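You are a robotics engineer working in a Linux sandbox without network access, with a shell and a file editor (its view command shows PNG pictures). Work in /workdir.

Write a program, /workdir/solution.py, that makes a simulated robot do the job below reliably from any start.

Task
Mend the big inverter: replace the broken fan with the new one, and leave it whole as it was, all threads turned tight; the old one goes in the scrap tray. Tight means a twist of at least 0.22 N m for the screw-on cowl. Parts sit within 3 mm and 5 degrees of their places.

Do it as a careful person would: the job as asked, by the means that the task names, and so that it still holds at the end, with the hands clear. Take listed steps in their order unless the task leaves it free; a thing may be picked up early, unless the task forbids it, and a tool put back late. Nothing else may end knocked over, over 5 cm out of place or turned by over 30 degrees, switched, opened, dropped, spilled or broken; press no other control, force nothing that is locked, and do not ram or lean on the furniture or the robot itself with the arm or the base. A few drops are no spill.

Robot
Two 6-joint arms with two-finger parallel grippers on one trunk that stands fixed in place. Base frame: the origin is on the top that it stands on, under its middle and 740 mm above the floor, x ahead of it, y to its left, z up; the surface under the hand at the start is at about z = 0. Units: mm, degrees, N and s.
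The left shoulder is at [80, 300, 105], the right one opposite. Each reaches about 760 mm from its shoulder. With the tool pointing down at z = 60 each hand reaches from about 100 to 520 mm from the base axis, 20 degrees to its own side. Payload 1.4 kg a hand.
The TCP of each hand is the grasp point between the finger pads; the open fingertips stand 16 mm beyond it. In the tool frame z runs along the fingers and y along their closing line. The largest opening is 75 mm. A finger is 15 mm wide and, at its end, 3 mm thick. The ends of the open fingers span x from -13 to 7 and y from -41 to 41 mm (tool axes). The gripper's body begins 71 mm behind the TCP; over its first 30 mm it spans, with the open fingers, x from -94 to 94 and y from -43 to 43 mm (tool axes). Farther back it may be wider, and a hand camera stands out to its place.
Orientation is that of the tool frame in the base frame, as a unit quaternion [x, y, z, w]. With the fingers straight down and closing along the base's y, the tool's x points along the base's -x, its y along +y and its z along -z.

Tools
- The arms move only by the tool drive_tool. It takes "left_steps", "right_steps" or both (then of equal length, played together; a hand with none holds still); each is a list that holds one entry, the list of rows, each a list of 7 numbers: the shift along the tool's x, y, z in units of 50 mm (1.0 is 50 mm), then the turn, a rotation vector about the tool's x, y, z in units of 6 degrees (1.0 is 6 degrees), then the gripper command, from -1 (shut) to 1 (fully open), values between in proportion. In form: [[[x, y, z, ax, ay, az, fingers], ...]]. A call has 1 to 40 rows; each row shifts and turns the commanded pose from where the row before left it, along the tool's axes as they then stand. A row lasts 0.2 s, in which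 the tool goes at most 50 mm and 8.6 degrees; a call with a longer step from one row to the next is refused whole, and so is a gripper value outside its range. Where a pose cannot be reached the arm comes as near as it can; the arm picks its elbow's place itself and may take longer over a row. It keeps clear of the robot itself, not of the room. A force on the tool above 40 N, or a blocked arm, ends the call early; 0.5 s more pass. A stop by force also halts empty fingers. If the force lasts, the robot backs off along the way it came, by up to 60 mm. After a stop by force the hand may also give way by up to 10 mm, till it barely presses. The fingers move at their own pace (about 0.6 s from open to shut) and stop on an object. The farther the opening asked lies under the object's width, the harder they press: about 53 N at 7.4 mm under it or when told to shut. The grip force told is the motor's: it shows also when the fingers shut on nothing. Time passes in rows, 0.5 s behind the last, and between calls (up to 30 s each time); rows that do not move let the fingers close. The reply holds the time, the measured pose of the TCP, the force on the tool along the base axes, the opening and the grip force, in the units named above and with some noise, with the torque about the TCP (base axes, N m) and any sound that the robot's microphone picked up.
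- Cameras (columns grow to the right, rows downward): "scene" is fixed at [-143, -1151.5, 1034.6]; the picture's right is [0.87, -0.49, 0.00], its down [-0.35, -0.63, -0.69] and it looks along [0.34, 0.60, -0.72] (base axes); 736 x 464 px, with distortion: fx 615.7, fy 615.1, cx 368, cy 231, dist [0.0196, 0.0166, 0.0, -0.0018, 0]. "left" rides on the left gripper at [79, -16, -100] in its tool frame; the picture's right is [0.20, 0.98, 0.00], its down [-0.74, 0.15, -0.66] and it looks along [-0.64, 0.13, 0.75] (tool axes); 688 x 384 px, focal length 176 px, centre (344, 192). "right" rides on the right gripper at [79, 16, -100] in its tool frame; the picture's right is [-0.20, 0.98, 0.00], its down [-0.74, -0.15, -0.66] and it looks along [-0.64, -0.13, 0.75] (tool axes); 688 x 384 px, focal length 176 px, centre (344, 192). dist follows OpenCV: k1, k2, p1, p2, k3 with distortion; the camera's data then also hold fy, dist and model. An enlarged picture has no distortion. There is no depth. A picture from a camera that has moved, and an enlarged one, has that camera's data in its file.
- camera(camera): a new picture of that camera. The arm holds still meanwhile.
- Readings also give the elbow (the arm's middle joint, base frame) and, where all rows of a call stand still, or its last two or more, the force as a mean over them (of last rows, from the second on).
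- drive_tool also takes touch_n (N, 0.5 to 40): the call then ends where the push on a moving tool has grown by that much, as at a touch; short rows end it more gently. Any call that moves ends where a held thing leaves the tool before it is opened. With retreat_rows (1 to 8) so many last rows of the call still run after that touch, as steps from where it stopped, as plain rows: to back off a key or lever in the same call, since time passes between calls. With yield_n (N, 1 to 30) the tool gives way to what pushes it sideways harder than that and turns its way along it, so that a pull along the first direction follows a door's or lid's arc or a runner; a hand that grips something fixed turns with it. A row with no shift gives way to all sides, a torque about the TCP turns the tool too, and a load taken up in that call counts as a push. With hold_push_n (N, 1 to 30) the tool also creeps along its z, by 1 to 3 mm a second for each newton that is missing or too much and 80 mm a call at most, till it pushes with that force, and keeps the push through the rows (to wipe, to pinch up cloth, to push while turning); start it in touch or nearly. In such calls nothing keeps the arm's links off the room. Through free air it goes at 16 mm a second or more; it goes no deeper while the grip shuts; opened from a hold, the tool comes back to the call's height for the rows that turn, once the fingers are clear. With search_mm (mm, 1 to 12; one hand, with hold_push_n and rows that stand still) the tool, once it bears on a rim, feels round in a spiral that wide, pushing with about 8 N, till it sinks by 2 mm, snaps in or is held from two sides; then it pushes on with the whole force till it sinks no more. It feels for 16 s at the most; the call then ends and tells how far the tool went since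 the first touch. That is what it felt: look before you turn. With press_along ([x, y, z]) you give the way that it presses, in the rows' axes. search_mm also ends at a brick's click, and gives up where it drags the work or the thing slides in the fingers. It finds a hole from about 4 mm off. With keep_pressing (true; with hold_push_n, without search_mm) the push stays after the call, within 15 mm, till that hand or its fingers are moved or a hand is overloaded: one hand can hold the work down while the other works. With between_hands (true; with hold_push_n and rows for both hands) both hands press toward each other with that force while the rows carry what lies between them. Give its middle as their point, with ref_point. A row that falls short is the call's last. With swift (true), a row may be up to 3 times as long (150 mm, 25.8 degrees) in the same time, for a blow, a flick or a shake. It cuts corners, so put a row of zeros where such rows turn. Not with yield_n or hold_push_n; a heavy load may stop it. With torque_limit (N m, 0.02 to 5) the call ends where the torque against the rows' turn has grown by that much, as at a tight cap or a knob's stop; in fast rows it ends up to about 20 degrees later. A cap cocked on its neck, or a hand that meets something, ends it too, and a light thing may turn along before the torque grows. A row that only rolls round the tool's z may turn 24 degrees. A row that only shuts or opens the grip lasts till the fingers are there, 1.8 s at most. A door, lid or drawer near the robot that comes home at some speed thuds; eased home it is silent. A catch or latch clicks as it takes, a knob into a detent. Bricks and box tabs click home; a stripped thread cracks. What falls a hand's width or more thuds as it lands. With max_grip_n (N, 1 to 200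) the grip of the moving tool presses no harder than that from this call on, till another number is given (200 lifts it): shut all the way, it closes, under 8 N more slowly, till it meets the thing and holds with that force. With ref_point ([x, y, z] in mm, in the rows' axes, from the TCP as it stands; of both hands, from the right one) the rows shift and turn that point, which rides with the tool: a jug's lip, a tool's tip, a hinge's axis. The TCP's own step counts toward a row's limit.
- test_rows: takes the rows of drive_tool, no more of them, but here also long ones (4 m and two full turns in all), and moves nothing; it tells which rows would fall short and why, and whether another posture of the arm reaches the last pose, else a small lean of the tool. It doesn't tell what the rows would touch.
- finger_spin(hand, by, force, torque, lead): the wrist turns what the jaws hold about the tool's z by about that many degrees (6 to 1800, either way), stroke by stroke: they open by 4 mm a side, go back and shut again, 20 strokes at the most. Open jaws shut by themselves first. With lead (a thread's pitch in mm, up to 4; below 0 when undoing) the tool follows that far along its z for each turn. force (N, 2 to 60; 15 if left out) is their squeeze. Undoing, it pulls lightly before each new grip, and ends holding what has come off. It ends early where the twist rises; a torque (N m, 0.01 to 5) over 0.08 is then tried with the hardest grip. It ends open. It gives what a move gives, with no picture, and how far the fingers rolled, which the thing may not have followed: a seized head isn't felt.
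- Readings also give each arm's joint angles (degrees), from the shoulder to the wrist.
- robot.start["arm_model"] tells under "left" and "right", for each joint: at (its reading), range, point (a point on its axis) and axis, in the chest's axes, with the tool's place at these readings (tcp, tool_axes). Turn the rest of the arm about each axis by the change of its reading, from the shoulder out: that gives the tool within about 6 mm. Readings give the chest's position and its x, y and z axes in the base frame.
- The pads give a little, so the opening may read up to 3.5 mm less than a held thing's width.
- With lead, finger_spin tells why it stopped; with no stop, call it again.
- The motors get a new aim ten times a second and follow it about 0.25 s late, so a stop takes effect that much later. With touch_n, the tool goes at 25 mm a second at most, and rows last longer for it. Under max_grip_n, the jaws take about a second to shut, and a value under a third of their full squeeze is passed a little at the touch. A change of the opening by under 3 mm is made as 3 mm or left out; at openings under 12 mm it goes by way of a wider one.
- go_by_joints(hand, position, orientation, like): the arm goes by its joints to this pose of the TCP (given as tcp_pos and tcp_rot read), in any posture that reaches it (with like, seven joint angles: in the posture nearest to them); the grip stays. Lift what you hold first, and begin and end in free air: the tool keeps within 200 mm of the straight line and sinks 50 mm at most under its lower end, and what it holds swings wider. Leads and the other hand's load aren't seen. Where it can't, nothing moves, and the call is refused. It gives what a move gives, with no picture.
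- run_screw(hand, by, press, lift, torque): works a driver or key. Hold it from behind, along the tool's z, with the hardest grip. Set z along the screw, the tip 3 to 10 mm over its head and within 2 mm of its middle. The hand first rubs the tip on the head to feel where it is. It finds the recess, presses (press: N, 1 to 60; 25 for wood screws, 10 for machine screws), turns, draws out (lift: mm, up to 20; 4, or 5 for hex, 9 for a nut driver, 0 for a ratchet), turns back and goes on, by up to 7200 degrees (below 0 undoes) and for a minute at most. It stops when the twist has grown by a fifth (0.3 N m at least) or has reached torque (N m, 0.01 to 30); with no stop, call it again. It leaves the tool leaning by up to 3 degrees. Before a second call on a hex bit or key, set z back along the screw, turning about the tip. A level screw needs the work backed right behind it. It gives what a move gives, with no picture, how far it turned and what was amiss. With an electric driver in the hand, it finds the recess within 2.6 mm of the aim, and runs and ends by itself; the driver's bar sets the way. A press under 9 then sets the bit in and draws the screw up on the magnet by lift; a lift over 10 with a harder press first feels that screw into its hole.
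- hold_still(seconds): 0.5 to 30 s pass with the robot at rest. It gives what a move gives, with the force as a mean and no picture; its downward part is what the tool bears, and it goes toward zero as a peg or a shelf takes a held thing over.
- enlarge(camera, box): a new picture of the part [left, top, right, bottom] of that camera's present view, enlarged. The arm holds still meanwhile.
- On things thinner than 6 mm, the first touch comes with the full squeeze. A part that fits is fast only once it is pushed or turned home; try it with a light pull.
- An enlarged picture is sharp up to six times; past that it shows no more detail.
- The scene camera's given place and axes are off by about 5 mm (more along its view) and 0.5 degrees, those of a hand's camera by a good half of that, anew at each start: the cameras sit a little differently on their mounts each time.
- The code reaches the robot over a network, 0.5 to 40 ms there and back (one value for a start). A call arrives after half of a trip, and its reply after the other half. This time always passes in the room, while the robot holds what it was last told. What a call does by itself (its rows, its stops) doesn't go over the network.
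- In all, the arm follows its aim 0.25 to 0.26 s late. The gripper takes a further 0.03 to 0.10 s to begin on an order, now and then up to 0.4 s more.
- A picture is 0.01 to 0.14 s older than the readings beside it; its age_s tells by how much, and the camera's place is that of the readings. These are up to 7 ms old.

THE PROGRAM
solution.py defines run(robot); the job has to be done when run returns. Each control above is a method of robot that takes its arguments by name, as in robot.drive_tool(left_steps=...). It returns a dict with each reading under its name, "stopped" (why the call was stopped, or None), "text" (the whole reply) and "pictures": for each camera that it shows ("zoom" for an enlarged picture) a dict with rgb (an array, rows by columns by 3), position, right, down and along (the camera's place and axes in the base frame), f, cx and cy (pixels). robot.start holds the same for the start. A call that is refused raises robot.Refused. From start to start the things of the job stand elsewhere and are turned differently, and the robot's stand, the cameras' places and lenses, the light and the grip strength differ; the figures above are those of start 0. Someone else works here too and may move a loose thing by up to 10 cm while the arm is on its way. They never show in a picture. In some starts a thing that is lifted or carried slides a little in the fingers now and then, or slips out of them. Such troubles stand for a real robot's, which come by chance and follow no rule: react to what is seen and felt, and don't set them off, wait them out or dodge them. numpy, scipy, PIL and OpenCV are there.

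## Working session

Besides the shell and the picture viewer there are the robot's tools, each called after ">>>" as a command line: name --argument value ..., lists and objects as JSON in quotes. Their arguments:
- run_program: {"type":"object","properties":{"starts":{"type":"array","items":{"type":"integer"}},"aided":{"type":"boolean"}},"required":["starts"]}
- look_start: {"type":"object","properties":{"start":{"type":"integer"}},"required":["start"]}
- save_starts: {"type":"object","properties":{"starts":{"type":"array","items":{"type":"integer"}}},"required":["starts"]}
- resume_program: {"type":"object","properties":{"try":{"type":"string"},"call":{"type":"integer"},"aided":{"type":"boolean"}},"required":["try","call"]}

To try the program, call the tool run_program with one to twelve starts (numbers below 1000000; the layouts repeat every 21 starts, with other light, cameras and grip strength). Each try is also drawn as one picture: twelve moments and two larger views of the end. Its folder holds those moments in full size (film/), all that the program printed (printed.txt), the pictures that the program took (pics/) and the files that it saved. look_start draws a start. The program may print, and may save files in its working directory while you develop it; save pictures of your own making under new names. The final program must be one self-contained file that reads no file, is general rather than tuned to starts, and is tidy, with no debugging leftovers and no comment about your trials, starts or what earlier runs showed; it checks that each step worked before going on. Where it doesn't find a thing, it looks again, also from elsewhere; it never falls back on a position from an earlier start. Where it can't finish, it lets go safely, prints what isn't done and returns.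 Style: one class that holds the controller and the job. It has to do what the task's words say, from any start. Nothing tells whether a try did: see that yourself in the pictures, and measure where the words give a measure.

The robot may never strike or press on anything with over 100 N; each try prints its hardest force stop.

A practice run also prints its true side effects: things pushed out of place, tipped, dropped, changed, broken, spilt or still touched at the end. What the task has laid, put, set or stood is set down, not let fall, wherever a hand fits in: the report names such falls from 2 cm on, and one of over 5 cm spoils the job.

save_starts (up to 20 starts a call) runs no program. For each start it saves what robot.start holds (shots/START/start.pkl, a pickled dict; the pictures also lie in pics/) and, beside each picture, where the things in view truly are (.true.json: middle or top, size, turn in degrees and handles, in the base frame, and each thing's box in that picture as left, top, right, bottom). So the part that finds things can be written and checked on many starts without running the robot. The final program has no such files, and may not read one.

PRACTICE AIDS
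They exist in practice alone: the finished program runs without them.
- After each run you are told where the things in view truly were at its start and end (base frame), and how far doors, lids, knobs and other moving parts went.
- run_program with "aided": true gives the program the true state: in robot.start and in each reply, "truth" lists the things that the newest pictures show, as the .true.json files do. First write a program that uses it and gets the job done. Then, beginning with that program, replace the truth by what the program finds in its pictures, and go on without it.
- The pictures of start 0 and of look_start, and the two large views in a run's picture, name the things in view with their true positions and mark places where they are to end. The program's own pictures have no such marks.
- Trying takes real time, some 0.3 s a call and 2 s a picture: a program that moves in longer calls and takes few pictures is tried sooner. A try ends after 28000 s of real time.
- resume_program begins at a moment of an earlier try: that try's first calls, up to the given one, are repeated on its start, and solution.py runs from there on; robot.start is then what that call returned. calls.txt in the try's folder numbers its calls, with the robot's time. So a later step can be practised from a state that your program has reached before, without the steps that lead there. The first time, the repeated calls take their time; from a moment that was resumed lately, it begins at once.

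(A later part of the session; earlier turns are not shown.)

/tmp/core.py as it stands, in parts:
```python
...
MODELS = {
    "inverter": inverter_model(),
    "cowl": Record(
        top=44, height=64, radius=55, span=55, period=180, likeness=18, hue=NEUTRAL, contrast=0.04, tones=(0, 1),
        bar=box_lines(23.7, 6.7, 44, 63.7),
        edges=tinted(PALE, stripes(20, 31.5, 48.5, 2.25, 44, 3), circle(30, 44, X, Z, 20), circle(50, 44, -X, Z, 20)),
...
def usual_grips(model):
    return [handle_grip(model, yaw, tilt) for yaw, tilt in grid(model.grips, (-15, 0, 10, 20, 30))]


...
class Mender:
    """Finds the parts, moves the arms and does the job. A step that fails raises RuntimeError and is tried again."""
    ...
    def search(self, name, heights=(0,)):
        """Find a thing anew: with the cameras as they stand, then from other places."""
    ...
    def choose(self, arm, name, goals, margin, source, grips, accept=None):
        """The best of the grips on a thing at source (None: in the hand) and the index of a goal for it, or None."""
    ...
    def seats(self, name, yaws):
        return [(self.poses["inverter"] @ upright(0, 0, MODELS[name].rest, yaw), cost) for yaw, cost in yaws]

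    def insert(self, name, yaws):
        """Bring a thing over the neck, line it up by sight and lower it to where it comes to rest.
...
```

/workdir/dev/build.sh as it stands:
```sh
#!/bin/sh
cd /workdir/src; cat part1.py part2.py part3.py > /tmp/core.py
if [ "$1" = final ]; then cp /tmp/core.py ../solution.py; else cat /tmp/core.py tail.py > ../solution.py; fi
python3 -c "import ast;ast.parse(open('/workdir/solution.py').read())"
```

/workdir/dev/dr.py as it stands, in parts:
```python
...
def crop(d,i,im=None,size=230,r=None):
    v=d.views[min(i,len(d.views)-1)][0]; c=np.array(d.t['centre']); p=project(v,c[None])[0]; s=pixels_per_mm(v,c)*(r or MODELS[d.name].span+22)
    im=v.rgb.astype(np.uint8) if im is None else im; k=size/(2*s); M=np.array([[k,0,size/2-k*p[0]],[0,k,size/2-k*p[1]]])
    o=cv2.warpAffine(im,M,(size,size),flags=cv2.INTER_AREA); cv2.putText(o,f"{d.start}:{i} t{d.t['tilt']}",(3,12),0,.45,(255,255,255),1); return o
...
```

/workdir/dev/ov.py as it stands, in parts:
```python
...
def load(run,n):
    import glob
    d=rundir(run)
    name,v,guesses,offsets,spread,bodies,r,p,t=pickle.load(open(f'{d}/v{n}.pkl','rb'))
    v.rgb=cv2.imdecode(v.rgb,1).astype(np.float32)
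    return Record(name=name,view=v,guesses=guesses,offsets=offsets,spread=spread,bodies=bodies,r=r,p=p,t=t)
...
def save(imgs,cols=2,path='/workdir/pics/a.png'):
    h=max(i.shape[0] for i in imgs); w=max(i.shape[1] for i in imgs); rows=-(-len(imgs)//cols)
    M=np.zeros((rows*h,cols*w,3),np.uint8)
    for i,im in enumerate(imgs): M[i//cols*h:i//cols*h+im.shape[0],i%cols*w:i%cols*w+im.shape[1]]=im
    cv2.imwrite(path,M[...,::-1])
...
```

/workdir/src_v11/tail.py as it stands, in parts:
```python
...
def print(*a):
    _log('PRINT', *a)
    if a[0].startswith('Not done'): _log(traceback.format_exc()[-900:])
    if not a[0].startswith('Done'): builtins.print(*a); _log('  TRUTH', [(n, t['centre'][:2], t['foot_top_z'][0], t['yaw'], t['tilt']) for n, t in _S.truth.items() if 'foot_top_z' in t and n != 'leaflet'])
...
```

>>> run_program --starts '[247,248,249,250,251,252,253,254,255,256,257,258]' --aided false

```text
start 247: the program ran to its end; ended at 566 s after 469 calls; force stops 0; side effects: none; picture: runs/065_start247/film.png
truly, at the start (base frame, mm): big inverter middle [339.0, 321.0, 49.0], turned -53.0 degrees; new fan middle [314.0, 627.0, 21.0], turned -174.0 degrees; screw-on cowl middle [366.0, 285.0, 118.0], turned -53.0 degrees; mend scrap top [307.0, -79.0, 4.0], turned -75.0 degrees; scrap tray middle [307.0, -79.0, 15.0], turned -75.0 degrees; leaflet middle [645.0, 218.0, 203.0], turned -92.0 degrees
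truly, at the end (base frame, mm): big inverter middle [339.0, 321.0, 49.0], turned -53.0 degrees; new fan middle [366.0, 285.0, 76.0], turned 127.0 degrees; screw-on cowl middle [366.0, 285.0, 118.0], turned -52.0 degrees; broken fan middle [309.0, -79.0, 25.0], turned -60.0 degrees; mend scrap top [307.0, -79.0, 4.0], turned -75.0 degrees; scrap tray middle [307.0, -79.0, 15.0], turned -75.0 degrees; leaflet middle [645.0, 218.0, 203.0], turned -92.0 degrees
Done: find the parts.
Done: take the cowl off.
Done: take the filter out.
Done: scrap the old fan.
Done: fit the new fan.
Done: put the filter back.
Done: screw the cowl on tight.

start 248: the program ran to its end; ended at 686 s after 545 calls; force stops 0; side effects: none; picture: runs/065_start248/film.png
truly, at the start (base frame, mm): big inverter middle [362.0, -145.0, 49.0], turned -111.0 degrees; new fan middle [376.0, 176.0, 21.0], turned 48.0 degrees; screw-on cowl middle [346.0, -187.0, 118.0], turned -111.0 degrees; mend scrap top [333.0, -451.0, 4.0], turned -124.0 degrees; scrap tray middle [333.0, -451.0, 15.0], turned -124.0 degrees; leaflet middle [654.0, -52.0, 203.0], turned -93.0 degrees
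truly, at the end (base frame, mm): big inverter middle [362.0, -145.0, 49.0], turned -111.0 degrees; new fan middle [346.0, -187.0, 76.0], turned 69.0 degrees; screw-on cowl middle [346.0, -187.0, 118.0], turned -110.0 degrees; broken fan middle [334.0, -450.0, 25.0], turned 146.0 degrees; mend scrap top [333.0, -451.0, 4.0], turned -124.0 degrees; scrap tray middle [333.0, -451.0, 15.0], turned -124.0 degrees
Done: find the parts.
Done: take the cowl off.
Done: take the filter out.
Done: scrap the old fan.
Done: fit the new fan.
Done: put the filter back.
Done: screw the cowl on tight.

start 249: the program ran to its end; ended at 542 s after 444 calls; force stops 0; side effects: none; picture: runs/065_start249/film.png
truly, at the start (base frame, mm): big inverter middle [298.0, -240.0, 49.0], turned -133.0 degrees; new fan middle [181.0, -28.0, 21.0], turned 113.0 degrees; screw-on cowl middle [267.0, -273.0, 118.0], turned -133.0 degrees; mend scrap top [229.0, -643.0, 4.0], turned -109.0 degrees; leaflet middle [633.0, -240.0, 203.0], turned -90.0 degrees; scrap tray middle [229.0, -643.0, 15.0], turned -109.0 degrees
truly, at the end (base frame, mm): big inverter middle [298.0, -240.0, 49.0], turned -133.0 degrees; screw-on cowl middle [267.0, -273.0, 118.0], turned -133.0 degrees; broken fan middle [229.0, -642.0, 25.0], turned 161.0 degrees; mend scrap top [229.0, -643.0, 4.0], turned -109.0 degrees; scrap tray middle [229.0, -643.0, 15.0], turned -109.0 degrees; leaflet middle [633.0, -240.0, 203.0], turned -90.0 degrees
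Done: find the parts.
Done: take the cowl off.
Done: take the filter out.
Done: scrap the old fan.
Done: fit the new fan.
Done: put the filter back.
Done: screw the cowl on tight.

start 250: the program ran to its end; ended at 578 s after 469 calls; force stops 0; side effects: none; picture: runs/065_start250/film.png
truly, at the start (base frame, mm): big inverter middle [375.0, -279.0, 49.0], turned -94.0 degrees; new fan middle [174.0, -92.0, 21.0], turned 16.0 degrees; screw-on cowl middle [372.0, -324.0, 118.0], turned -94.0 degrees; mend scrap top [294.0, -622.0, 4.0], turned -53.0 degrees; leaflet middle [647.0, -354.0, 203.0], turned -94.0 degrees; scrap tray middle [294.0, -622.0, 15.0], turned -53.0 degrees
truly, at the end (base frame, mm): big inverter middle [375.0, -280.0, 49.0], turned -94.0 degrees; screw-on cowl middle [372.0, -324.0, 118.0], turned -94.0 degrees; broken fan middle [294.0, -620.0, 25.0], turned -143.0 degrees; mend scrap top [294.0, -622.0, 4.0], turned -53.0 degrees; scrap tray middle [294.0, -622.0, 15.0], turned -53.0 degrees; leaflet middle [647.0, -354.0, 203.0], turned -94.0 degrees
Done: find the parts.
Done: take the cowl off.
Done: take the filter out.
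Done: scrap the old fan.
Done: fit the new fan.
Done: put the filter back.
Done: screw the cowl on tight.

start 251: the program ran to its end; ended at 634 s after 514 calls; force stops 0; side effects: none; picture: runs/065_start251/film.png
truly, at the start (base frame, mm): big inverter middle [364.0, -264.0, 49.0], turned -90.0 degrees; new fan middle [261.0, -74.0, 21.0], turned 36.0 degrees; screw-on cowl middle [364.0, -309.0, 118.0], turned -19.0 degrees; mend scrap top [311.0, -551.0, 4.0], turned -91.0 degrees; scrap tray middle [311.0, -551.0, 15.0], turned -91.0 degrees; leaflet middle [641.0, -268.0, 203.0], turned -90.0 degrees
truly, at the end (base frame, mm): big inverter middle [364.0, -264.0, 49.0], turned -90.0 degrees; screw-on cowl middle [364.0, -309.0, 118.0], turned -90.0 degrees; broken fan middle [313.0, -555.0, 25.0], turned 179.0 degrees; mend scrap top [311.0, -551.0, 4.0], turned -91.0 degrees; scrap tray middle [311.0, -551.0, 15.0], turned -91.0 degrees; leaflet middle [641.0, -268.0, 203.0], turned -90.0 degrees
Done: find the parts.
Done: take the cowl off.
Done: take the filter out.
Done: scrap the old fan.
Setback: the new fan slipped out of the hand.
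Done: fit the new fan.
Done: put the filter back.
Done: screw the cowl on tight.

start 252: the program ran to its end; ended at 586 s after 471 calls; force stops 0; side effects: none; picture: runs/065_start252/film.png
truly, at the start (base frame, mm): big inverter middle [292.0, -315.0, 49.0], turned -123.0 degrees; new fan middle [253.0, -46.0, 21.0], turned -151.0 degrees; screw-on cowl middle [267.0, -353.0, 118.0], turned -123.0 degrees; mend scrap top [198.0, -585.0, 4.0], turned -67.0 degrees; leaflet middle [644.0, -352.0, 203.0], turned -91.0 degrees; scrap tray middle [198.0, -585.0, 15.0], turned -67.0 degrees
truly, at the end (base frame, mm): big inverter middle [292.0, -315.0, 49.0], turned -123.0 degrees; screw-on cowl middle [267.0, -353.0, 118.0], turned -123.0 degrees; broken fan middle [199.0, -584.0, 25.0], turned -157.0 degrees; mend scrap top [198.0, -585.0, 4.0], turned -67.0 degrees; scrap tray middle [198.0, -585.0, 15.0], turned -67.0 degrees; leaflet middle [644.0, -352.0, 203.0], turned -91.0 degrees
Done: find the parts.
Done: take the cowl off.
Done: take the filter out.
Done: scrap the old fan.
Done: fit the new fan.
Done: put the filter back.
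Done: screw the cowl on tight.

start 253: the program ran to its end; ended at 621 s after 509 calls; force stops 0; side effects: none; picture: runs/065_start253/film.png
truly, at the start (base frame, mm): big inverter middle [332.0, -179.0, 49.0], turned -110.0 degrees; new fan middle [148.0, 126.0, 21.0], turned -136.0 degrees; screw-on cowl middle [317.0, -221.0, 118.0], turned -107.0 degrees; mend scrap top [344.0, -570.0, 4.0], turned -99.0 degrees; leaflet middle [655.0, -217.0, 203.0], turned -90.0 degrees; scrap tray middle [344.0, -570.0, 15.0], turned -99.0 degrees
truly, at the end (base frame, mm): big inverter middle [332.0, -179.0, 49.0], turned -110.0 degrees; screw-on cowl middle [316.0, -221.0, 118.0], turned -110.0 degrees; broken fan middle [346.0, -569.0, 25.0], turned 81.0 degrees; mend scrap top [344.0, -570.0, 4.0], turned -99.0 degrees; scrap tray middle [344.0, -570.0, 15.0], turned -99.0 degrees; leaflet middle [655.0, -217.0, 203.0], turned -90.0 degrees
Done: find the parts.
Done: take the cowl off.
Done: take the filter out.
Done: scrap the old fan.
Done: fit the new fan.
Done: put the filter back.
Done: screw the cowl on tight.

start 254: the program ran to its end; ended at 612 s after 477 calls; force stops 0; side effects: none; picture: runs/065_start254/film.png
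truly, at the start (base frame, mm): big inverter middle [338.0, -162.0, 49.0], turned -58.0 degrees; new fan middle [451.0, 57.0, 21.0], turned 173.0 degrees; screw-on cowl middle [362.0, -200.0, 118.0], turned -58.0 degrees; mend scrap top [431.0, -522.0, 4.0], turned -104.0 degrees; leaflet middle [650.0, -243.0, 203.0], turned -91.0 degrees; scrap tray middle [431.0, -522.0, 15.0], turned -104.0 degrees
truly, at the end (base frame, mm): big inverter middle [338.0, -162.0, 49.0], turned -58.0 degrees; new fan middle [362.0, -200.0, 76.0], turned 122.0 degrees; screw-on cowl middle [362.0, -200.0, 118.0], turned -73.0 degrees; broken fan middle [433.0, -524.0, 25.0], turned -30.0 degrees; mend scrap top [431.0, -522.0, 4.0], turned -104.0 degrees; scrap tray middle [431.0, -522.0, 15.0], turned -104.0 degrees; leaflet middle [650.0, -243.0, 203.0], turned -91.0 degrees
Done: find the parts.
Done: take the cowl off.
Done: take the filter out.
Done: scrap the old fan.
Done: fit the new fan.
Done: put the filter back.
Done: screw the cowl on tight.

start 255: the program ran to its end; ended at 587 s after 478 calls; force stops 0; side effects: none; picture: runs/065_start255/film.png
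truly, at the start (base frame, mm): big inverter middle [300.0, -354.0, 49.0], turned -75.0 degrees; new fan middle [349.0, -87.0, 21.0], turned 113.0 degrees; screw-on cowl middle [312.0, -397.0, 118.0], turned -75.0 degrees; mend scrap top [235.0, -614.0, 4.0], turned -82.0 degrees; scrap tray middle [235.0, -614.0, 15.0], turned -82.0 degrees
truly, at the end (base frame, mm): big inverter middle [300.0, -354.0, 49.0], turned -75.0 degrees; screw-on cowl middle [312.0, -397.0, 118.0], turned -76.0 degrees; broken fan middle [236.0, -617.0, 25.0], turned -83.0 degrees; mend scrap top [235.0, -614.0, 4.0], turned -82.0 degrees; scrap tray middle [235.0, -614.0, 15.0], turned -82.0 degrees; leaflet middle [633.0, -303.0, 203.0], turned -90.0 degrees
Done: find the parts.
Done: take the cowl off.
Done: take the filter out.
Done: scrap the old fan.
Done: fit the new fan.
Done: put the filter back.
Done: screw the cowl on tight.

start 256: the program ran to its end; ended at 627 s after 492 calls; force stops 0; side effects: none; picture: runs/065_start256/film.png
truly, at the start (base frame, mm): big inverter middle [324.0, -163.0, 49.0], turned -51.0 degrees; new fan middle [132.0, 170.0, 21.0], turned -113.0 degrees; screw-on cowl middle [352.0, -197.0, 118.0], turned -51.0 degrees; mend scrap top [334.0, -570.0, 4.0], turned -99.0 degrees; leaflet middle [654.0, -164.0, 203.0], turned -87.0 degrees; scrap tray middle [334.0, -570.0, 15.0], turned -99.0 degrees
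truly, at the end (base frame, mm): big inverter middle [324.0, -163.0, 49.0], turned -51.0 degrees; dust filter middle [352.0, -197.0, 102.0], turned -51.0 degrees; new fan middle [352.0, -197.0, 76.0], turned 129.0 degrees; screw-on cowl middle [352.0, -197.0, 118.0], turned -51.0 degrees; broken fan middle [334.0, -569.0, 25.0], turned -9.0 degrees; mend scrap top [334.0, -570.0, 4.0], turned -99.0 degrees; scrap tray middle [334.0, -570.0, 15.0], turned -99.0 degrees
Done: find the parts.
Done: take the cowl off.
Done: take the filter out.
Done: scrap the old fan.
Setback: the new fan was not seen well enough to calibrate the left arm.
Done: fit the new fan.
Done: put the filter back.
Done: screw the cowl on tight.

start 257: the program ran to its end; ended at 568 s after 467 calls; force stops 0; side effects: none; picture: runs/065_start257/film.png
truly, at the start (base frame, mm): big inverter middle [356.0, -313.0, 49.0], turned -137.0 degrees; new fan middle [307.0, -90.0, 21.0], turned 26.0 degrees; screw-on cowl middle [323.0, -344.0, 118.0], turned -130.0 degrees; mend scrap top [273.0, -618.0, 4.0], turned -114.0 degrees; leaflet middle [648.0, -319.0, 203.0], turned -89.0 degrees; scrap tray middle [273.0, -618.0, 15.0], turned -114.0 degrees
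truly, at the end (base frame, mm): big inverter middle [356.0, -313.0, 49.0], turned -137.0 degrees; screw-on cowl middle [323.0, -344.0, 118.0], turned -137.0 degrees; broken fan middle [274.0, -618.0, 25.0], turned 156.0 degrees; mend scrap top [273.0, -618.0, 4.0], turned -114.0 degrees; scrap tray middle [273.0, -618.0, 15.0], turned -114.0 degrees; leaflet middle [648.0, -319.0, 203.0], turned -89.0 degrees
Done: find the parts.
Done: take the cowl off.
Done: take the filter out.
Done: scrap the old fan.
Done: fit the new fan.
Done: put the filter back.
Done: screw the cowl on tight.

start 258: the program ran to its end; ended at 592 s after 488 calls; force stops 0; side effects: none; picture: runs/065_start258/film.png
truly, at the start (base frame, mm): big inverter middle [344.0, -263.0, 49.0], turned -73.0 degrees; new fan middle [334.0, -36.0, 21.0], turned -41.0 degrees; screw-on cowl middle [357.0, -306.0, 118.0], turned -73.0 degrees; mend scrap top [256.0, -532.0, 4.0], turned -81.0 degrees; scrap tray middle [256.0, -532.0, 15.0], turned -81.0 degrees; leaflet middle [658.0, -331.0, 203.0], turned -92.0 degrees
truly, at the end (base frame, mm): big inverter middle [344.0, -264.0, 49.0], turned -73.0 degrees; new fan middle [357.0, -306.0, 76.0], turned -73.0 degrees; screw-on cowl middle [357.0, -306.0, 118.0], turned -88.0 degrees; broken fan middle [258.0, -531.0, 25.0], turned -51.0 degrees; mend scrap top [257.0, -532.0, 4.0], turned -81.0 degrees; scrap tray middle [257.0, -532.0, 15.0], turned -81.0 degrees; leaflet middle [658.0, -331.0, 203.0], turned -92.0 degrees
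Done: find the parts.
Done: take the cowl off.
Done: take the filter out.
Done: scrap the old fan.
Done: fit the new fan.
Done: put the filter back.
Done: screw the cowl on tight.
```

```bash
cd /workdir; cp solution.py final_065.py.txt; cat > dev/cm.py <<'E'
import sys,pickle,glob,re; sys.path.insert(0,'/workdir/dev'); sys.path.insert(0,'/tmp')
from core import *
import __main__; __main__.Record=Record
res={}
for d in sorted(glob.glob('runs/05[1-9]_start*')+glob.glob('runs/06*_start*')):
    try: n=re.search(r'\[(\d+)\] STEP fit_cowl',open(d+'/log.txt').read())[1]; st=pickle.load(open(f'{d}/state{n}.pkl','rb'))
    except Exception: continue
    m=Mender.__new__(Mender); vars(m).update(st); arm=m.main; G=usual_grips(MODELS['cowl']); goals=m.seats('cowl',[(0,0),(180,0)])
    def best():
        for mg in (15,12,10,9,8,7,6,5,4,3):
            if m.choose(arm,'cowl',goals,mg,None,G): return mg
        return 0
    a=best(); arm.barred=[]; b=best()
    res.setdefault(int(d.split('start')[1])%21,[]).append(f'{a}' if a==b else f'{a}/{b}')
for k in sorted(res): print(k,*res[k])
E
python3 dev/cm.py
```

```text
0 15 15 15 15 15 15
1 15 15 15 15 15
2 15 15 15 15
3 15 15 15 15 15
4 15 15 15 15 15
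5 15 15 15 15 15
6 15 15 15 15 15
7 15 15 15 15 15 15
8 15 15 15 15 15 15
9 15 15 15 15 15 15
10 15 15 15 15 15
11 15 15 15 15 15 15
12 15 15 15 15 15 15
13 12 12 12 12 12 12
14 15 15 15 15 15 15 15
15 15 15 15 15 15 15
16 15 15 15 15 15
17 15 15 15 15 15
18 10 10 10 9 10
19 15 15 15 15 15 15
20 15 15 15 15 15 15
```

```bash
cd /workdir; python3 - <<'E'
import json,glob,numpy as np
for d in ('065_start254','063_start233','065_start258','064_start237'):
    fs=sorted(glob.glob(f'runs/{d}/pics/*.json')); fs=[f for f in fs if 'true' not in f]
    out=[]
    for f in fs[-14:]:
        j=json.load(open(f)); j=j.get('camera',j) if isinstance(j.get('camera'),dict) else j
        out.append(f"{f.split('/')[-1][:3]}:{np.round(j['position']).astype(int).tolist()}{np.degrees(np.arctan2(j['right'][1],j['right'][0])):.0f}")
    print(d,*out[:7])
E
```

```text
065_start254 376:[268, -214, 238]97 383:[172, -331, 162]48 393:[174, -332, 172]49 399:[261, -244, 260]110 400:[261, -244, 260]111 421:[302, -294, 223]143 434:[302, -294, 222]142
063_start233 382:[265, -213, 238]97 389:[171, -331, 164]48 399:[176, -332, 169]50 404:[260, -241, 260]110 405:[260, -241, 260]110 428:[297, -291, 221]141 437:[296, -292, 221]141
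065_start258 387:[266, -287, 238]76 393:[98, -424, 164]18 404:[99, -428, 171]18 409:[252, -323, 259]96 410:[252, -323, 260]96 432:[270, -374, 224]123 443:[270, -374, 224]123
064_start237 417:[152, -300, 208]48 423:[138, -443, 163]138 433:[142, -444, 176]138 439:[252, -322, 263]95 440:[252, -322, 263]95 460:[270, -370, 222]121 473:[270, -373, 224]123
```

```bash
cd /workdir; dev/build.sh
```

```text
(no output)
```

>>> run_program --starts '[254,258,256]' --aided true

```text
start 254: the program ran to its end; ended at 594 s after 460 calls; force stops 0; side effects: none; picture: runs/066_start254/film.png
truly, at the start (base frame, mm): big inverter middle [338.0, -162.0, 49.0], turned -58.0 degrees; new fan middle [451.0, 57.0, 21.0], turned 173.0 degrees; screw-on cowl middle [362.0, -200.0, 118.0], turned -58.0 degrees; mend scrap top [431.0, -522.0, 4.0], turned -104.0 degrees; leaflet middle [650.0, -243.0, 203.0], turned -91.0 degrees; scrap tray middle [431.0, -522.0, 15.0], turned -104.0 degrees
truly, at the end (base frame, mm): big inverter middle [338.0, -162.0, 49.0], turned -58.0 degrees; new fan middle [362.0, -200.0, 76.0], turned 122.0 degrees; screw-on cowl middle [362.0, -200.0, 118.0], turned -59.0 degrees; broken fan middle [429.0, -520.0, 25.0], turned -29.0 degrees; mend scrap top [431.0, -522.0, 4.0], turned -104.0 degrees; scrap tray middle [431.0, -522.0, 15.0], turned -104.0 degrees; leaflet middle [650.0, -243.0, 203.0], turned -91.0 degrees

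start 258: the program ran to its end; ended at 594 s after 487 calls; force stops 0; side effects: none; picture: runs/066_start258/film.png
truly, at the start (base frame, mm): big inverter middle [344.0, -263.0, 49.0], turned -73.0 degrees; new fan middle [334.0, -36.0, 21.0], turned -41.0 degrees; screw-on cowl middle [357.0, -306.0, 118.0], turned -73.0 degrees; mend scrap top [256.0, -532.0, 4.0], turned -81.0 degrees; scrap tray middle [256.0, -532.0, 15.0], turned -81.0 degrees; leaflet middle [658.0, -331.0, 203.0], turned -92.0 degrees
truly, at the end (base frame, mm): big inverter middle [344.0, -263.0, 49.0], turned -73.0 degrees; new fan middle [357.0, -306.0, 76.0], turned -73.0 degrees; screw-on cowl middle [357.0, -306.0, 118.0], turned -73.0 degrees; broken fan middle [257.0, -531.0, 25.0], turned -52.0 degrees; mend scrap top [257.0, -532.0, 4.0], turned -81.0 degrees; scrap tray middle [257.0, -532.0, 15.0], turned -81.0 degrees; leaflet middle [658.0, -331.0, 203.0], turned -92.0 degrees

start 256: the program ran to its end; ended at 678 s after 535 calls; force stops 0; side effects: none; picture: runs/066_start256/film.png
truly, at the start (base frame, mm): big inverter middle [324.0, -163.0, 49.0], turned -51.0 degrees; new fan middle [132.0, 170.0, 21.0], turned -113.0 degrees; screw-on cowl middle [352.0, -197.0, 118.0], turned -51.0 degrees; mend scrap top [334.0, -570.0, 4.0], turned -99.0 degrees; leaflet middle [654.0, -164.0, 203.0], turned -87.0 degrees; scrap tray middle [334.0, -570.0, 15.0], turned -99.0 degrees
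truly, at the end (base frame, mm): big inverter middle [324.0, -163.0, 49.0], turned -51.0 degrees; dust filter middle [353.0, -196.0, 102.0], turned -51.0 degrees; new fan middle [352.0, -197.0, 76.0], turned 130.0 degrees; screw-on cowl middle [352.0, -197.0, 118.0], turned -51.0 degrees; broken fan middle [331.0, -570.0, 25.0], turned -9.0 degrees; mend scrap top [334.0, -570.0, 4.0], turned -99.0 degrees; scrap tray middle [334.0, -570.0, 15.0], turned -99.0 degrees
Setback: the new fan was not seen well enough to calibrate the left arm.
Setback: the new fan slipped out of the hand.
```

```bash
cd /workdir; f=runs/066_start256/log.txt; n=$(grep -n "STEP fit_new_fan" $f | head -1 | cut -d: -f1); tail -n +$n $f | grep -vE " d[0-9]+ <" | cut -c1-220 | head -48; grep -n -E "enlarge|test_rows" runs/065_start254/calls.txt | tail -14 | tr '\n' ';'; tail -28 runs/065_start254/calls.txt | tr '\n' ';'; echo; tail -28 runs/066_start254/calls.txt | tr '\n' ';'
```

```text
[243] STEP fit_new_fan real 314s
[243] insert new fan ((0 0) (180 0))
[243]  fetch new fan .
[243]   plan new fan ((<354.7 -197.1 58.5 y-50.9 l0.1> 0) (<354.7 -197.1 58.5 y129.1 l0.1> 0))
[243]    = (left grip(w12 c11 phi15) <155.0 152.9 0.0 y120.0 l0.0>)
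[245]   calibrate left new fan new fan filter
[246]    approach left <115.4 190.0 109.0 y-63.4 l20.0>
[246]     = False
[246]    approach left <126.6 167.6 83.0 y-13.4 l20.0>
[246]     = False
[246]    approach left <126.6 167.6 83.0 y-113.4 l20.0>
[246]     = False
[246]    approach left <148.9 223.5 91.0 y-78.4 l20.0>
[246]     = False
[246]    approach left <106.5 140.8 81.0 y-53.4 l20.0>
[246]     = False
[246]    approach left <126.6 167.6 86.0 y-33.4 l28.0>
[246]     = False
[246]    approach left <117.6 185.5 96.0 y-93.4 l15.0>
[246]     = False
[246]    approach left <144.4 176.6 86.0 y-3.4 l15.0>
[250]     = True
[252]       v35 new fan OK <130.9 175.5 1.7 y69.2 l2.9> 0.92 124  truth ([132.0, 170.0], 0.0, -113.0, 0)
[252]       errors [-0.  -0.1 -0.1 -1.9 -1.6 -0.5 -8.4 -4.1 -1.2 -0.6  1.2 -0.3 -0.  -0.  -0. ] tips [ 0.7 -1.2 10.3] rms [0.0, 0.0, 0.03, 0.03, 0.09, 0.0] <135.7 166.0 0.0 y69.7 l0.0>
[252]    search new fan (0.00)
[253]     check_place left new fan [132. 176.   0.] <135.7 166.0 0.0 y69.7 l0.0>
[254]         v36 new fan OK <130.6 175.6 1.8 y69.3 l2.9> 0.89 120  truth ([132.0, 170.0], 0.0, -113.0, 0)
[254]      = True
[254] PRINT Setback: the new fan was not seen well enough to calibrate the left arm.
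[254]   TRUTH [('big inverter', [324.0, -163.0], 0.0, -51.0, 0), ('new fan', [132.0, 170.0], 0.0, -113.0, 0), ('screw-on cowl', [255.0, -376.0], 0.0, -120.0, 0), ('scrap tray', [334.0, -570.0], 0.0, -99.0, 0), ('dust fil
[254] insert new fan ((0 0) (180 0))
[254]  fetch new fan .
[254]   plan new fan ((<354.7 -197.1 58.5 y-50.9 l0.1> 0) (<354.7 -197.1 58.5 y129.1 l0.1> 0))
[254]    = (right grip(w12 c7 phi30) None)
[257]   approach right <128.9 170.9 44.2 y69.3 l30.0> [ 0.  0. 32.]
[262]    = True
[262]   look right new fan 22
[263]       v37 new fan OK <132.7 171.5 5.0 y67.0 l0.5> 0.94 112  truth ([132.0, 170.0], 0.0, -113.0, 0)
[263]    = True
[264]   lower right <131.0 166.5 49.1 y66.7 l30.3>
[269]    = 0.48
[271]   clasp right new fan grip(w12 c7 phi30)
[274]   check_load right
[275]       v38 new fan OK <134.8 176.8 47.6 y66.5 l1.9> 0.91 96 ('slid', array([ 0.9,  0.2,  2.8,  0.1, -1.1,  0. ])) truth ([133.0, 175.0], 40.0, -113.0, 1)
[275]  approach right <352.1 -194.2 104.9 y-50.8 l28.8> [ 0.  0. 50.]
[277]   find_fallen right
[279]    search new fan
[280]     study new fan [135.  179.1   0. ]
345:345 409.8 s enlarge;355:355 420.2 s enlarge;356:356 420.4 s test_rows;360:360 426.6 s enlarge;361:361 426.8 s enlarge;381:381 454.9 s enlarge;393:393 474.4 s enlarge;403:403 492.2 s enlarge;413:413 510.5 s enlarge;426:426 530.9 s enlarge;438:438 550.1 s enlarge;449:449 569.6 s enlarge;458:458 587.4 s enlarge;473:473 606.2 s enlarge;450 571.1 s drive_tool;451 575.5 s drive_tool;452 577.0 s drive_tool;453 579.0 s drive_tool;454 579.8 s drive_tool;455 580.8 s drive_tool;456 586.6 s drive_tool;457 587.3 s drive_tool;458 587.4 s enlarge;459 588.5 s drive_tool;460 589.3 s drive_tool;461 590.0 s drive_tool;462 591.5 s drive_tool;463 595.5 s drive_tool;464 597.0 s drive_tool;465 598.4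 s drive_tool;466 599.7 s drive_tool;467 601.1 s drive_tool;468 602.0 s drive_tool;469 603.4 s drive_tool;470 604.1 s drive_tool;471 605.4 s drive_tool;472 606.1 s drive_tool;473 606.2 s enlarge;474 607.6 s drive_tool;475 610.5 s drive_tool;476 611.2 s drive_tool;477 612.1 s drive_tool;
433 554.0 s drive_tool;434 558.3 s drive_tool;435 559.9 s drive_tool;436 561.0 s drive_tool;437 561.8 s drive_tool;438 562.7 s drive_tool;439 568.5 s drive_tool;440 569.2 s drive_tool;441 569.3 s enlarge;442 570.4 s drive_tool;443 571.2 s drive_tool;444 571.9 s drive_tool;445 573.4 s drive_tool;446 576.8 s drive_tool;447 578.4 s drive_tool;448 579.7 s drive_tool;449 581.1 s drive_tool;450 582.4 s drive_tool;451 583.4 s drive_tool;452 584.5 s drive_tool;453 585.3 s drive_tool;454 586.4 s drive_tool;455 587.3 s drive_tool;456 587.3 s enlarge;457 588.9 s drive_tool;458 591.8 s drive_tool;459 592.8 s drive_tool;460 593.5 s drive_tool;
```

```bash
cd /workdir; dev/build.sh final; cmp solution.py final_065.py.txt && echo same
```

```text
same
```

>>> run_program --starts '[259,260,261,262,263,264,265,266,267,268,269,270]' --aided false

```text
start 259: the program ran to its end; ended at 588 s after 483 calls; force stops 0; side effects: none; picture: runs/067_start259/film.png
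truly, at the start (base frame, mm): big inverter middle [323.0, -196.0, 49.0], turned -158.0 degrees; new fan middle [133.0, 89.0, 21.0], turned -63.0 degrees; screw-on cowl middle [282.0, -213.0, 118.0], turned -154.0 degrees; mend scrap top [210.0, -457.0, 4.0], turned -124.0 degrees; leaflet middle [657.0, -190.0, 203.0], turned -91.0 degrees; scrap tray middle [210.0, -457.0, 15.0], turned -124.0 degrees
truly, at the end (base frame, mm): big inverter middle [323.0, -196.0, 49.0], turned -157.0 degrees; screw-on cowl middle [282.0, -213.0, 118.0], turned -158.0 degrees; broken fan middle [208.0, -457.0, 25.0], turned 145.0 degrees; mend scrap top [210.0, -457.0, 4.0], turned -124.0 degrees; scrap tray middle [210.0, -457.0, 15.0], turned -124.0 degrees
Done: find the parts.
Done: take the cowl off.
Done: take the filter out.
Done: scrap the old fan.
Done: fit the new fan.
Done: put the filter back.
Done: screw the cowl on tight.

start 260: the program ran to its end; ended at 563 s after 459 calls; force stops 0; side effects: none; picture: runs/067_start260/film.png
truly, at the start (base frame, mm): big inverter middle [243.0, -153.0, 49.0], turned -78.0 degrees; new fan middle [460.0, 61.0, 21.0], turned -74.0 degrees; screw-on cowl middle [252.0, -197.0, 118.0], turned -77.0 degrees; mend scrap top [435.0, -467.0, 4.0], turned -127.0 degrees; scrap tray middle [435.0, -467.0, 15.0], turned -127.0 degrees; leaflet middle [658.0, -163.0, 203.0], turned -92.0 degrees
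truly, at the end (base frame, mm): big inverter middle [243.0, -153.0, 49.0], turned -78.0 degrees; new fan middle [252.0, -197.0, 76.0], turned -77.0 degrees; screw-on cowl middle [252.0, -197.0, 118.0], turned -77.0 degrees; broken fan middle [436.0, -468.0, 25.0], turned -128.0 degrees; mend scrap top [435.0, -467.0, 4.0], turned -127.0 degrees; scrap tray middle [435.0, -467.0, 15.0], turned -127.0 degrees
Done: find the parts.
Done: take the cowl off.
Done: take the filter out.
Done: scrap the old fan.
Done: fit the new fan.
Done: put the filter back.
Done: screw the cowl on tight.

start 261: the program ran to its end; ended at 615 s after 491 calls; force stops 0; side effects: none; picture: runs/067_start261/film.png
truly, at the start (base frame, mm): big inverter middle [344.0, -149.0, 49.0], turned -96.0 degrees; new fan middle [99.0, 9.0, 21.0], turned 87.0 degrees; screw-on cowl middle [339.0, -194.0, 118.0], turned -96.0 degrees; mend scrap top [297.0, -566.0, 4.0], turned -53.0 degrees; leaflet middle [645.0, -235.0, 203.0], turned -93.0 degrees; scrap tray middle [297.0, -566.0, 15.0], turned -53.0 degrees
truly, at the end (base frame, mm): big inverter middle [344.0, -149.0, 49.0], turned -96.0 degrees; screw-on cowl middle [339.0, -194.0, 118.0], turned -96.0 degrees; broken fan middle [294.0, -565.0, 25.0], turned 127.0 degrees; mend scrap top [297.0, -566.0, 4.0], turned -53.0 degrees; scrap tray middle [297.0, -566.0, 15.0], turned -53.0 degrees; leaflet middle [645.0, -235.0, 203.0], turned -93.0 degrees
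Done: find the parts.
Done: take the cowl off.
Done: take the filter out.
Done: scrap the old fan.
Done: fit the new fan.
Done: put the filter back.
Done: screw the cowl on tight.

start 262: the program ran to its end; ended at 589 s after 476 calls; force stops 0; side effects: none; picture: runs/067_start262/film.png
truly, at the start (base frame, mm): big inverter middle [277.0, -156.0, 49.0], turned -162.0 degrees; new fan middle [299.0, 188.0, 21.0], turned -85.0 degrees; screw-on cowl middle [234.0, -170.0, 118.0], turned -162.0 degrees; mend scrap top [422.0, -478.0, 4.0], turned -72.0 degrees; scrap tray middle [422.0, -478.0, 15.0], turned -72.0 degrees; leaflet middle [646.0, -137.0, 203.0], turned -89.0 degrees
truly, at the end (base frame, mm): big inverter middle [277.0, -156.0, 49.0], turned -162.0 degrees; new fan middle [234.0, -170.0, 76.0], turned -162.0 degrees; screw-on cowl middle [234.0, -170.0, 118.0], turned -162.0 degrees; broken fan middle [423.0, -477.0, 25.0], turned 109.0 degrees; mend scrap top [422.0, -478.0, 4.0], turned -72.0 degrees; scrap tray middle [422.0, -478.0, 15.0], turned -72.0 degrees
Done: find the parts.
Done: take the cowl off.
Done: take the filter out.
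Setback: a pose is beyond the right arm.
Done: scrap the old fan.
Done: fit the new fan.
Done: put the filter back.
Done: screw the cowl on tight.

start 263: the program ran to its end; ended at 744 s after 627 calls; force stops 0; side effects: none; picture: runs/067_start263/film.png
truly, at the start (base frame, mm): big inverter middle [402.0, 321.0, 49.0], turned -89.0 degrees; new fan middle [190.0, 200.0, 21.0], turned 48.0 degrees; screw-on cowl middle [403.0, 276.0, 118.0], turned -89.0 degrees; mend scrap top [414.0, -150.0, 4.0], turned -72.0 degrees; scrap tray middle [414.0, -150.0, 15.0], turned -72.0 degrees
truly, at the end (base frame, mm): big inverter middle [402.0, 321.0, 49.0], turned -89.0 degrees; new fan middle [403.0, 276.0, 76.0], turned 91.0 degrees; screw-on cowl middle [403.0, 276.0, 118.0], turned -89.0 degrees; broken fan middle [416.0, -150.0, 25.0], turned -163.0 degrees; mend scrap top [414.0, -150.0, 4.0], turned -72.0 degrees; scrap tray middle [414.0, -150.0, 15.0], turned -72.0 degrees
Done: find the parts.
Done: take the cowl off.
Done: take the filter out.
Done: scrap the old fan.
Done: fit the new fan.
Done: put the filter back.
Done: screw the cowl on tight.

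start 264: the program ran to its end; ended at 606 s after 467 calls; force stops 0; side effects: none; picture: runs/067_start264/film.png
truly, at the start (base frame, mm): big inverter middle [359.0, -201.0, 49.0], turned -92.0 degrees; new fan middle [121.0, -170.0, 21.0], turned 103.0 degrees; screw-on cowl middle [358.0, -246.0, 118.0], turned -90.0 degrees; mend scrap top [296.0, -593.0, 4.0], turned -76.0 degrees; scrap tray middle [296.0, -593.0, 15.0], turned -76.0 degrees
truly, at the end (base frame, mm): big inverter middle [359.0, -201.0, 49.0], turned -92.0 degrees; screw-on cowl middle [358.0, -246.0, 118.0], turned -92.0 degrees; broken fan middle [297.0, -592.0, 25.0], turned 104.0 degrees; mend scrap top [296.0, -593.0, 4.0], turned -76.0 degrees; scrap tray middle [296.0, -593.0, 15.0], turned -76.0 degrees; leaflet middle [654.0, -362.0, 203.0], turned -90.0 degrees
Done: find the parts.
Done: take the cowl off.
Done: take the filter out.
Done: scrap the old fan.
Done: fit the new fan.
Done: put the filter back.
Done: screw the cowl on tight.

start 265: the program ran to its end; ended at 569 s after 463 calls; force stops 0; side effects: none; picture: runs/067_start265/film.png
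truly, at the start (base frame, mm): big inverter middle [280.0, -311.0, 49.0], turned -124.0 degrees; new fan middle [309.0, -71.0, 21.0], turned -132.0 degrees; screw-on cowl middle [255.0, -348.0, 118.0], turned -124.0 degrees; mend scrap top [227.0, -573.0, 4.0], turned -55.0 degrees; leaflet middle [649.0, -361.0, 203.0], turned -87.0 degrees; scrap tray middle [227.0, -573.0, 15.0], turned -55.0 degrees
truly, at the end (base frame, mm): big inverter middle [280.0, -311.0, 49.0], turned -124.0 degrees; screw-on cowl middle [255.0, -348.0, 118.0], turned -124.0 degrees; broken fan middle [226.0, -571.0, 25.0], turned -145.0 degrees; mend scrap top [227.0, -573.0, 4.0], turned -55.0 degrees; scrap tray middle [227.0, -573.0, 15.0], turned -55.0 degrees; leaflet middle [649.0, -361.0, 203.0], turned -87.0 degrees
Done: find the parts.
Done: take the cowl off.
Done: take the filter out.
Done: scrap the old fan.
Done: fit the new fan.
Done: put the filter back.
Done: screw the cowl on tight.

start 266: the program ran to its end; ended at 604 s after 491 calls; force stops 0; side effects: none; picture: runs/067_start266/film.png
truly, at the start (base frame, mm): big inverter middle [358.0, -151.0, 49.0], turned -91.0 degrees; new fan middle [298.0, 196.0, 21.0], turned 77.0 degrees; screw-on cowl middle [358.0, -196.0, 118.0], turned -91.0 degrees; mend scrap top [365.0, -539.0, 4.0], turned -119.0 degrees; scrap tray middle [365.0, -539.0, 15.0], turned -119.0 degrees; leaflet middle [657.0, -87.0, 203.0], turned -93.0 degrees
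truly, at the end (base frame, mm): big inverter middle [358.0, -151.0, 49.0], turned -91.0 degrees; new fan middle [358.0, -196.0, 76.0], turned 89.0 degrees; screw-on cowl middle [358.0, -196.0, 118.0], turned -91.0 degrees; broken fan middle [365.0, -538.0, 25.0], turned 151.0 degrees; mend scrap top [365.0, -539.0, 4.0], turned -119.0 degrees; scrap tray middle [365.0, -539.0, 15.0], turned -119.0 degrees
Done: find the parts.
Done: take the cowl off.
Done: take the filter out.
Done: scrap the old fan.
Done: fit the new fan.
Done: put the filter back.
Done: screw the cowl on tight.

start 267: the program ran to its end; ended at 606 s after 495 calls; force stops 0; side effects: none; picture: runs/067_start267/film.png
truly, at the start (base frame, mm): big inverter middle [422.0, -299.0, 49.0], turned -94.0 degrees; new fan middle [396.0, -97.0, 21.0], turned -176.0 degrees; screw-on cowl middle [420.0, -344.0, 118.0], turned -94.0 degrees; mend scrap top [225.0, -608.0, 4.0], turned -117.0 degrees; scrap tray middle [225.0, -608.0, 15.0], turned -117.0 degrees
truly, at the end (base frame, mm): big inverter middle [422.0, -299.0, 49.0], turned -94.0 degrees; screw-on cowl middle [419.0, -344.0, 118.0], turned -95.0 degrees; broken fan middle [226.0, -609.0, 25.0], turned -118.0 degrees; mend scrap top [225.0, -608.0, 4.0], turned -117.0 degrees; scrap tray middle [225.0, -608.0, 15.0], turned -117.0 degrees; leaflet middle [656.0, -277.0, 203.0], turned -90.0 degrees
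Done: find the parts.
Done: take the cowl off.
Done: take the filter out.
Done: scrap the old fan.
Done: fit the new fan.
Done: put the filter back.
Done: screw the cowl on tight.

start 268: the program ran to its end; ended at 572 s after 476 calls; force stops 0; side effects: none; picture: runs/067_start268/film.png
truly, at the start (base frame, mm): big inverter middle [339.0, 321.0, 49.0], turned -53.0 degrees; new fan middle [314.0, 627.0, 21.0], turned -174.0 degrees; screw-on cowl middle [366.0, 285.0, 118.0], turned -53.0 degrees; scrap tray middle [307.0, -79.0, 15.0], turned -75.0 degrees; leaflet middle [645.0, 218.0, 203.0], turned -92.0 degrees
truly, at the end (base frame, mm): big inverter middle [339.0, 321.0, 49.0], turned -53.0 degrees; new fan middle [366.0, 285.0, 76.0], turned 126.0 degrees; screw-on cowl middle [366.0, 285.0, 118.0], turned -52.0 degrees; broken fan middle [307.0, -81.0, 25.0], turned -60.0 degrees; mend scrap top [307.0, -79.0, 4.0], turned -75.0 degrees; scrap tray middle [307.0, -79.0, 15.0], turned -75.0 degrees; leaflet middle [645.0, 218.0, 203.0], turned -92.0 degrees
Done: find the parts.
Done: take the cowl off.
Done: take the filter out.
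Done: scrap the old fan.
Done: fit the new fan.
Done: put the filter back.
Done: screw the cowl on tight.

start 269: the program ran to its end; ended at 685 s after 568 calls; force stops 0; side effects: none; picture: runs/067_start269/film.png
truly, at the start (base frame, mm): big inverter middle [362.0, -145.0, 49.0], turned -111.0 degrees; new fan middle [376.0, 176.0, 21.0], turned 48.0 degrees; screw-on cowl middle [346.0, -187.0, 118.0], turned -111.0 degrees; mend scrap top [333.0, -451.0, 4.0], turned -124.0 degrees; scrap tray middle [333.0, -451.0, 15.0], turned -124.0 degrees; leaflet middle [654.0, -52.0, 203.0], turned -93.0 degrees
truly, at the end (base frame, mm): big inverter middle [362.0, -145.0, 49.0], turned -111.0 degrees; new fan middle [346.0, -187.0, 76.0], turned 70.0 degrees; screw-on cowl middle [346.0, -187.0, 118.0], turned -110.0 degrees; broken fan middle [333.0, -450.0, 25.0], turned 146.0 degrees; mend scrap top [333.0, -451.0, 4.0], turned -124.0 degrees; scrap tray middle [333.0, -451.0, 15.0], turned -124.0 degrees
Done: find the parts.
Done: take the cowl off.
Done: take the filter out.
Done: scrap the old fan.
Done: fit the new fan.
Done: put the filter back.
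Done: screw the cowl on tight.

start 270: the program ran to its end; ended at 597 s after 496 calls; force stops 0; side effects: none; picture: runs/067_start270/film.png
truly, at the start (base frame, mm): big inverter middle [298.0, -240.0, 49.0], turned -133.0 degrees; new fan middle [181.0, -28.0, 21.0], turned 113.0 degrees; screw-on cowl middle [267.0, -273.0, 118.0], turned -133.0 degrees; mend scrap top [229.0, -643.0, 4.0], turned -109.0 degrees; leaflet middle [633.0, -240.0, 203.0], turned -90.0 degrees; scrap tray middle [229.0, -643.0, 15.0], turned -109.0 degrees
truly, at the end (base frame, mm): big inverter middle [298.0, -240.0, 49.0], turned -133.0 degrees; screw-on cowl middle [267.0, -273.0, 118.0], turned -134.0 degrees; broken fan middle [232.0, -644.0, 25.0], turned 161.0 degrees; mend scrap top [229.0, -643.0, 4.0], turned -109.0 degrees; scrap tray middle [229.0, -643.0, 15.0], turned -109.0 degrees; leaflet middle [633.0, -240.0, 203.0], turned -90.0 degrees
Done: find the parts.
Done: take the cowl off.
Done: take the filter out.
Done: scrap the old fan.
Done: fit the new fan.
Done: put the filter back.
Done: screw the cowl on tight.
```

```bash
cd /workdir; python3 - <<'E'
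import json,glob,numpy as np
for d in ('067_start262','064_start241'):
    L=[l.split() for l in open(f'runs/{d}/calls.txt') if l[0].isdigit()]
    s=''.join({'drive_tool':'d','enlarge':'E','camera':'C','test_rows':'T'}[l[3]] for l in L); print(d,s[150:300])
    fs=[f for f in sorted(glob.glob(f'runs/{d}/pics/*.json')) if 'true' not in f]; out=[]
    for f in fs:
        n=int(f.split('/')[-1][:3]); j=json.load(open(f))
        if 190<n<310: out.append(f"{n}:{np.round(j['position']).astype(int).tolist()}{np.degrees(np.arctan2(j['right'][1],j['right'][0])):.0f}")
    print(*out)
E
```

```text
067_start262 ddEdddEEdTdEdddddddddETdddEddddddddddddddddddEdddEEdTdddEdddddddddETddddEETddEEdddddddddddddEdTddddddEddddddddddETddEEdddddddddddddddddddddddddddTdddE
198:[157, -225, 245]127 204:[202, -285, 195]49 224:[204, -285, 167]50 229:[144, -214, 230]116 230:[144, -214, 230]117 236:[135, -183, 217]97 247:[139, -182, 233]97 253:[396, -379, 179]7 254:[396, -379, 179]7 258:[405, -386, 179]7 259:[405, -386, 179]7 274:[405, -386, 176]8 284:[292, 74, 122]176 295:[296, 76, 156]177 300:[113, -195, 202]101 301:[114, -194, 202]100
064_start241 dddddddEddddEEdTddEddddddddddETdddEddddddddddddddddddEdddEEdTdddEdddddddddETddddEEddddddddddddddEdTddddEdTdddEddddddddddETdddEEddddddddddddddddddddddd
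196:[160, -231, 240]129 207:[160, -229, 246]127 213:[203, -286, 195]49 234:[204, -285, 166]49 238:[145, -213, 228]116 239:[145, -213, 228]116 245:[137, -183, 216]98 256:[140, -181, 234]97 263:[406, -402, 179]7 264:[406, -402, 178]7 280:[405, -384, 176]8 287:[286, 64, 120]177 294:[292, 70, 127]177 305:[295, 76, 148]176
```

```bash
cd /workdir && cmp solution.py final_065.py.txt && echo same && wc -l solution.py && python3 -m py_compile solution.py && grep -nE "open\(|pickle|imwrite|\.save\(|truth|start [0-9]|trial|debug|TODO" solution.py | head; grep -n "^class \|^def run" solution.py; ls runs | tail -30
```

```text
same
1845 solution.py
447:    scale, reach, trials = pixels_per_mm(view, middle), 11, []
462:            trials.append((scores.max(), frame(view.pose[:3, :2] @ offset / pixels_per_mm(view, pose[:3, 3])) @ pose))
464:    for _, pose in sorted(trials, key=lambda trial: -trial[0])[:500]:
1365:        trials = [(margin, way) for margin in (7, 3) for way in ways]
1372:        trials += [(margin, way) for way in ways for margin in (7, 3)]
1373:        for margin, (hands, places, choices, accept) in trials:
650:class Mender:
1844:def run(robot):
064_start244
064_start245
064_start246
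065_start247
065_start248
065_start249
065_start250
065_start251
065_start252
065_start253
065_start254
065_start255
065_start256
065_start257
065_start258
066_start254
066_start256
066_start258
067_start259
067_start260
067_start261
067_start262
067_start263
067_start264
067_start265
067_start266
067_start267
067_start268
067_start269
067_start270
```

```bash
cd /workdir && python3 - <<'E'
import glob
from PIL import Image, ImageDraw
fs=sorted(glob.glob('runs/067_start*/film.png'))
print(len(fs), Image.open(fs[0]).size)
ims=[Image.open(f).convert('RGB').crop((0,600,638,1000)) for f in fs]
W=Image.new('RGB',(638*3,400*4))
for i,(im,f) in enumerate(zip(ims,fs)):
    ImageDraw.Draw(im).text((5,385),f.split('/')[1],fill=(255,255,0))
    W.paste(im,((i%3)*638,(i//3)*400))
W.save('pics/a.png')
E
```

```text
12 (1280, 1000)
```

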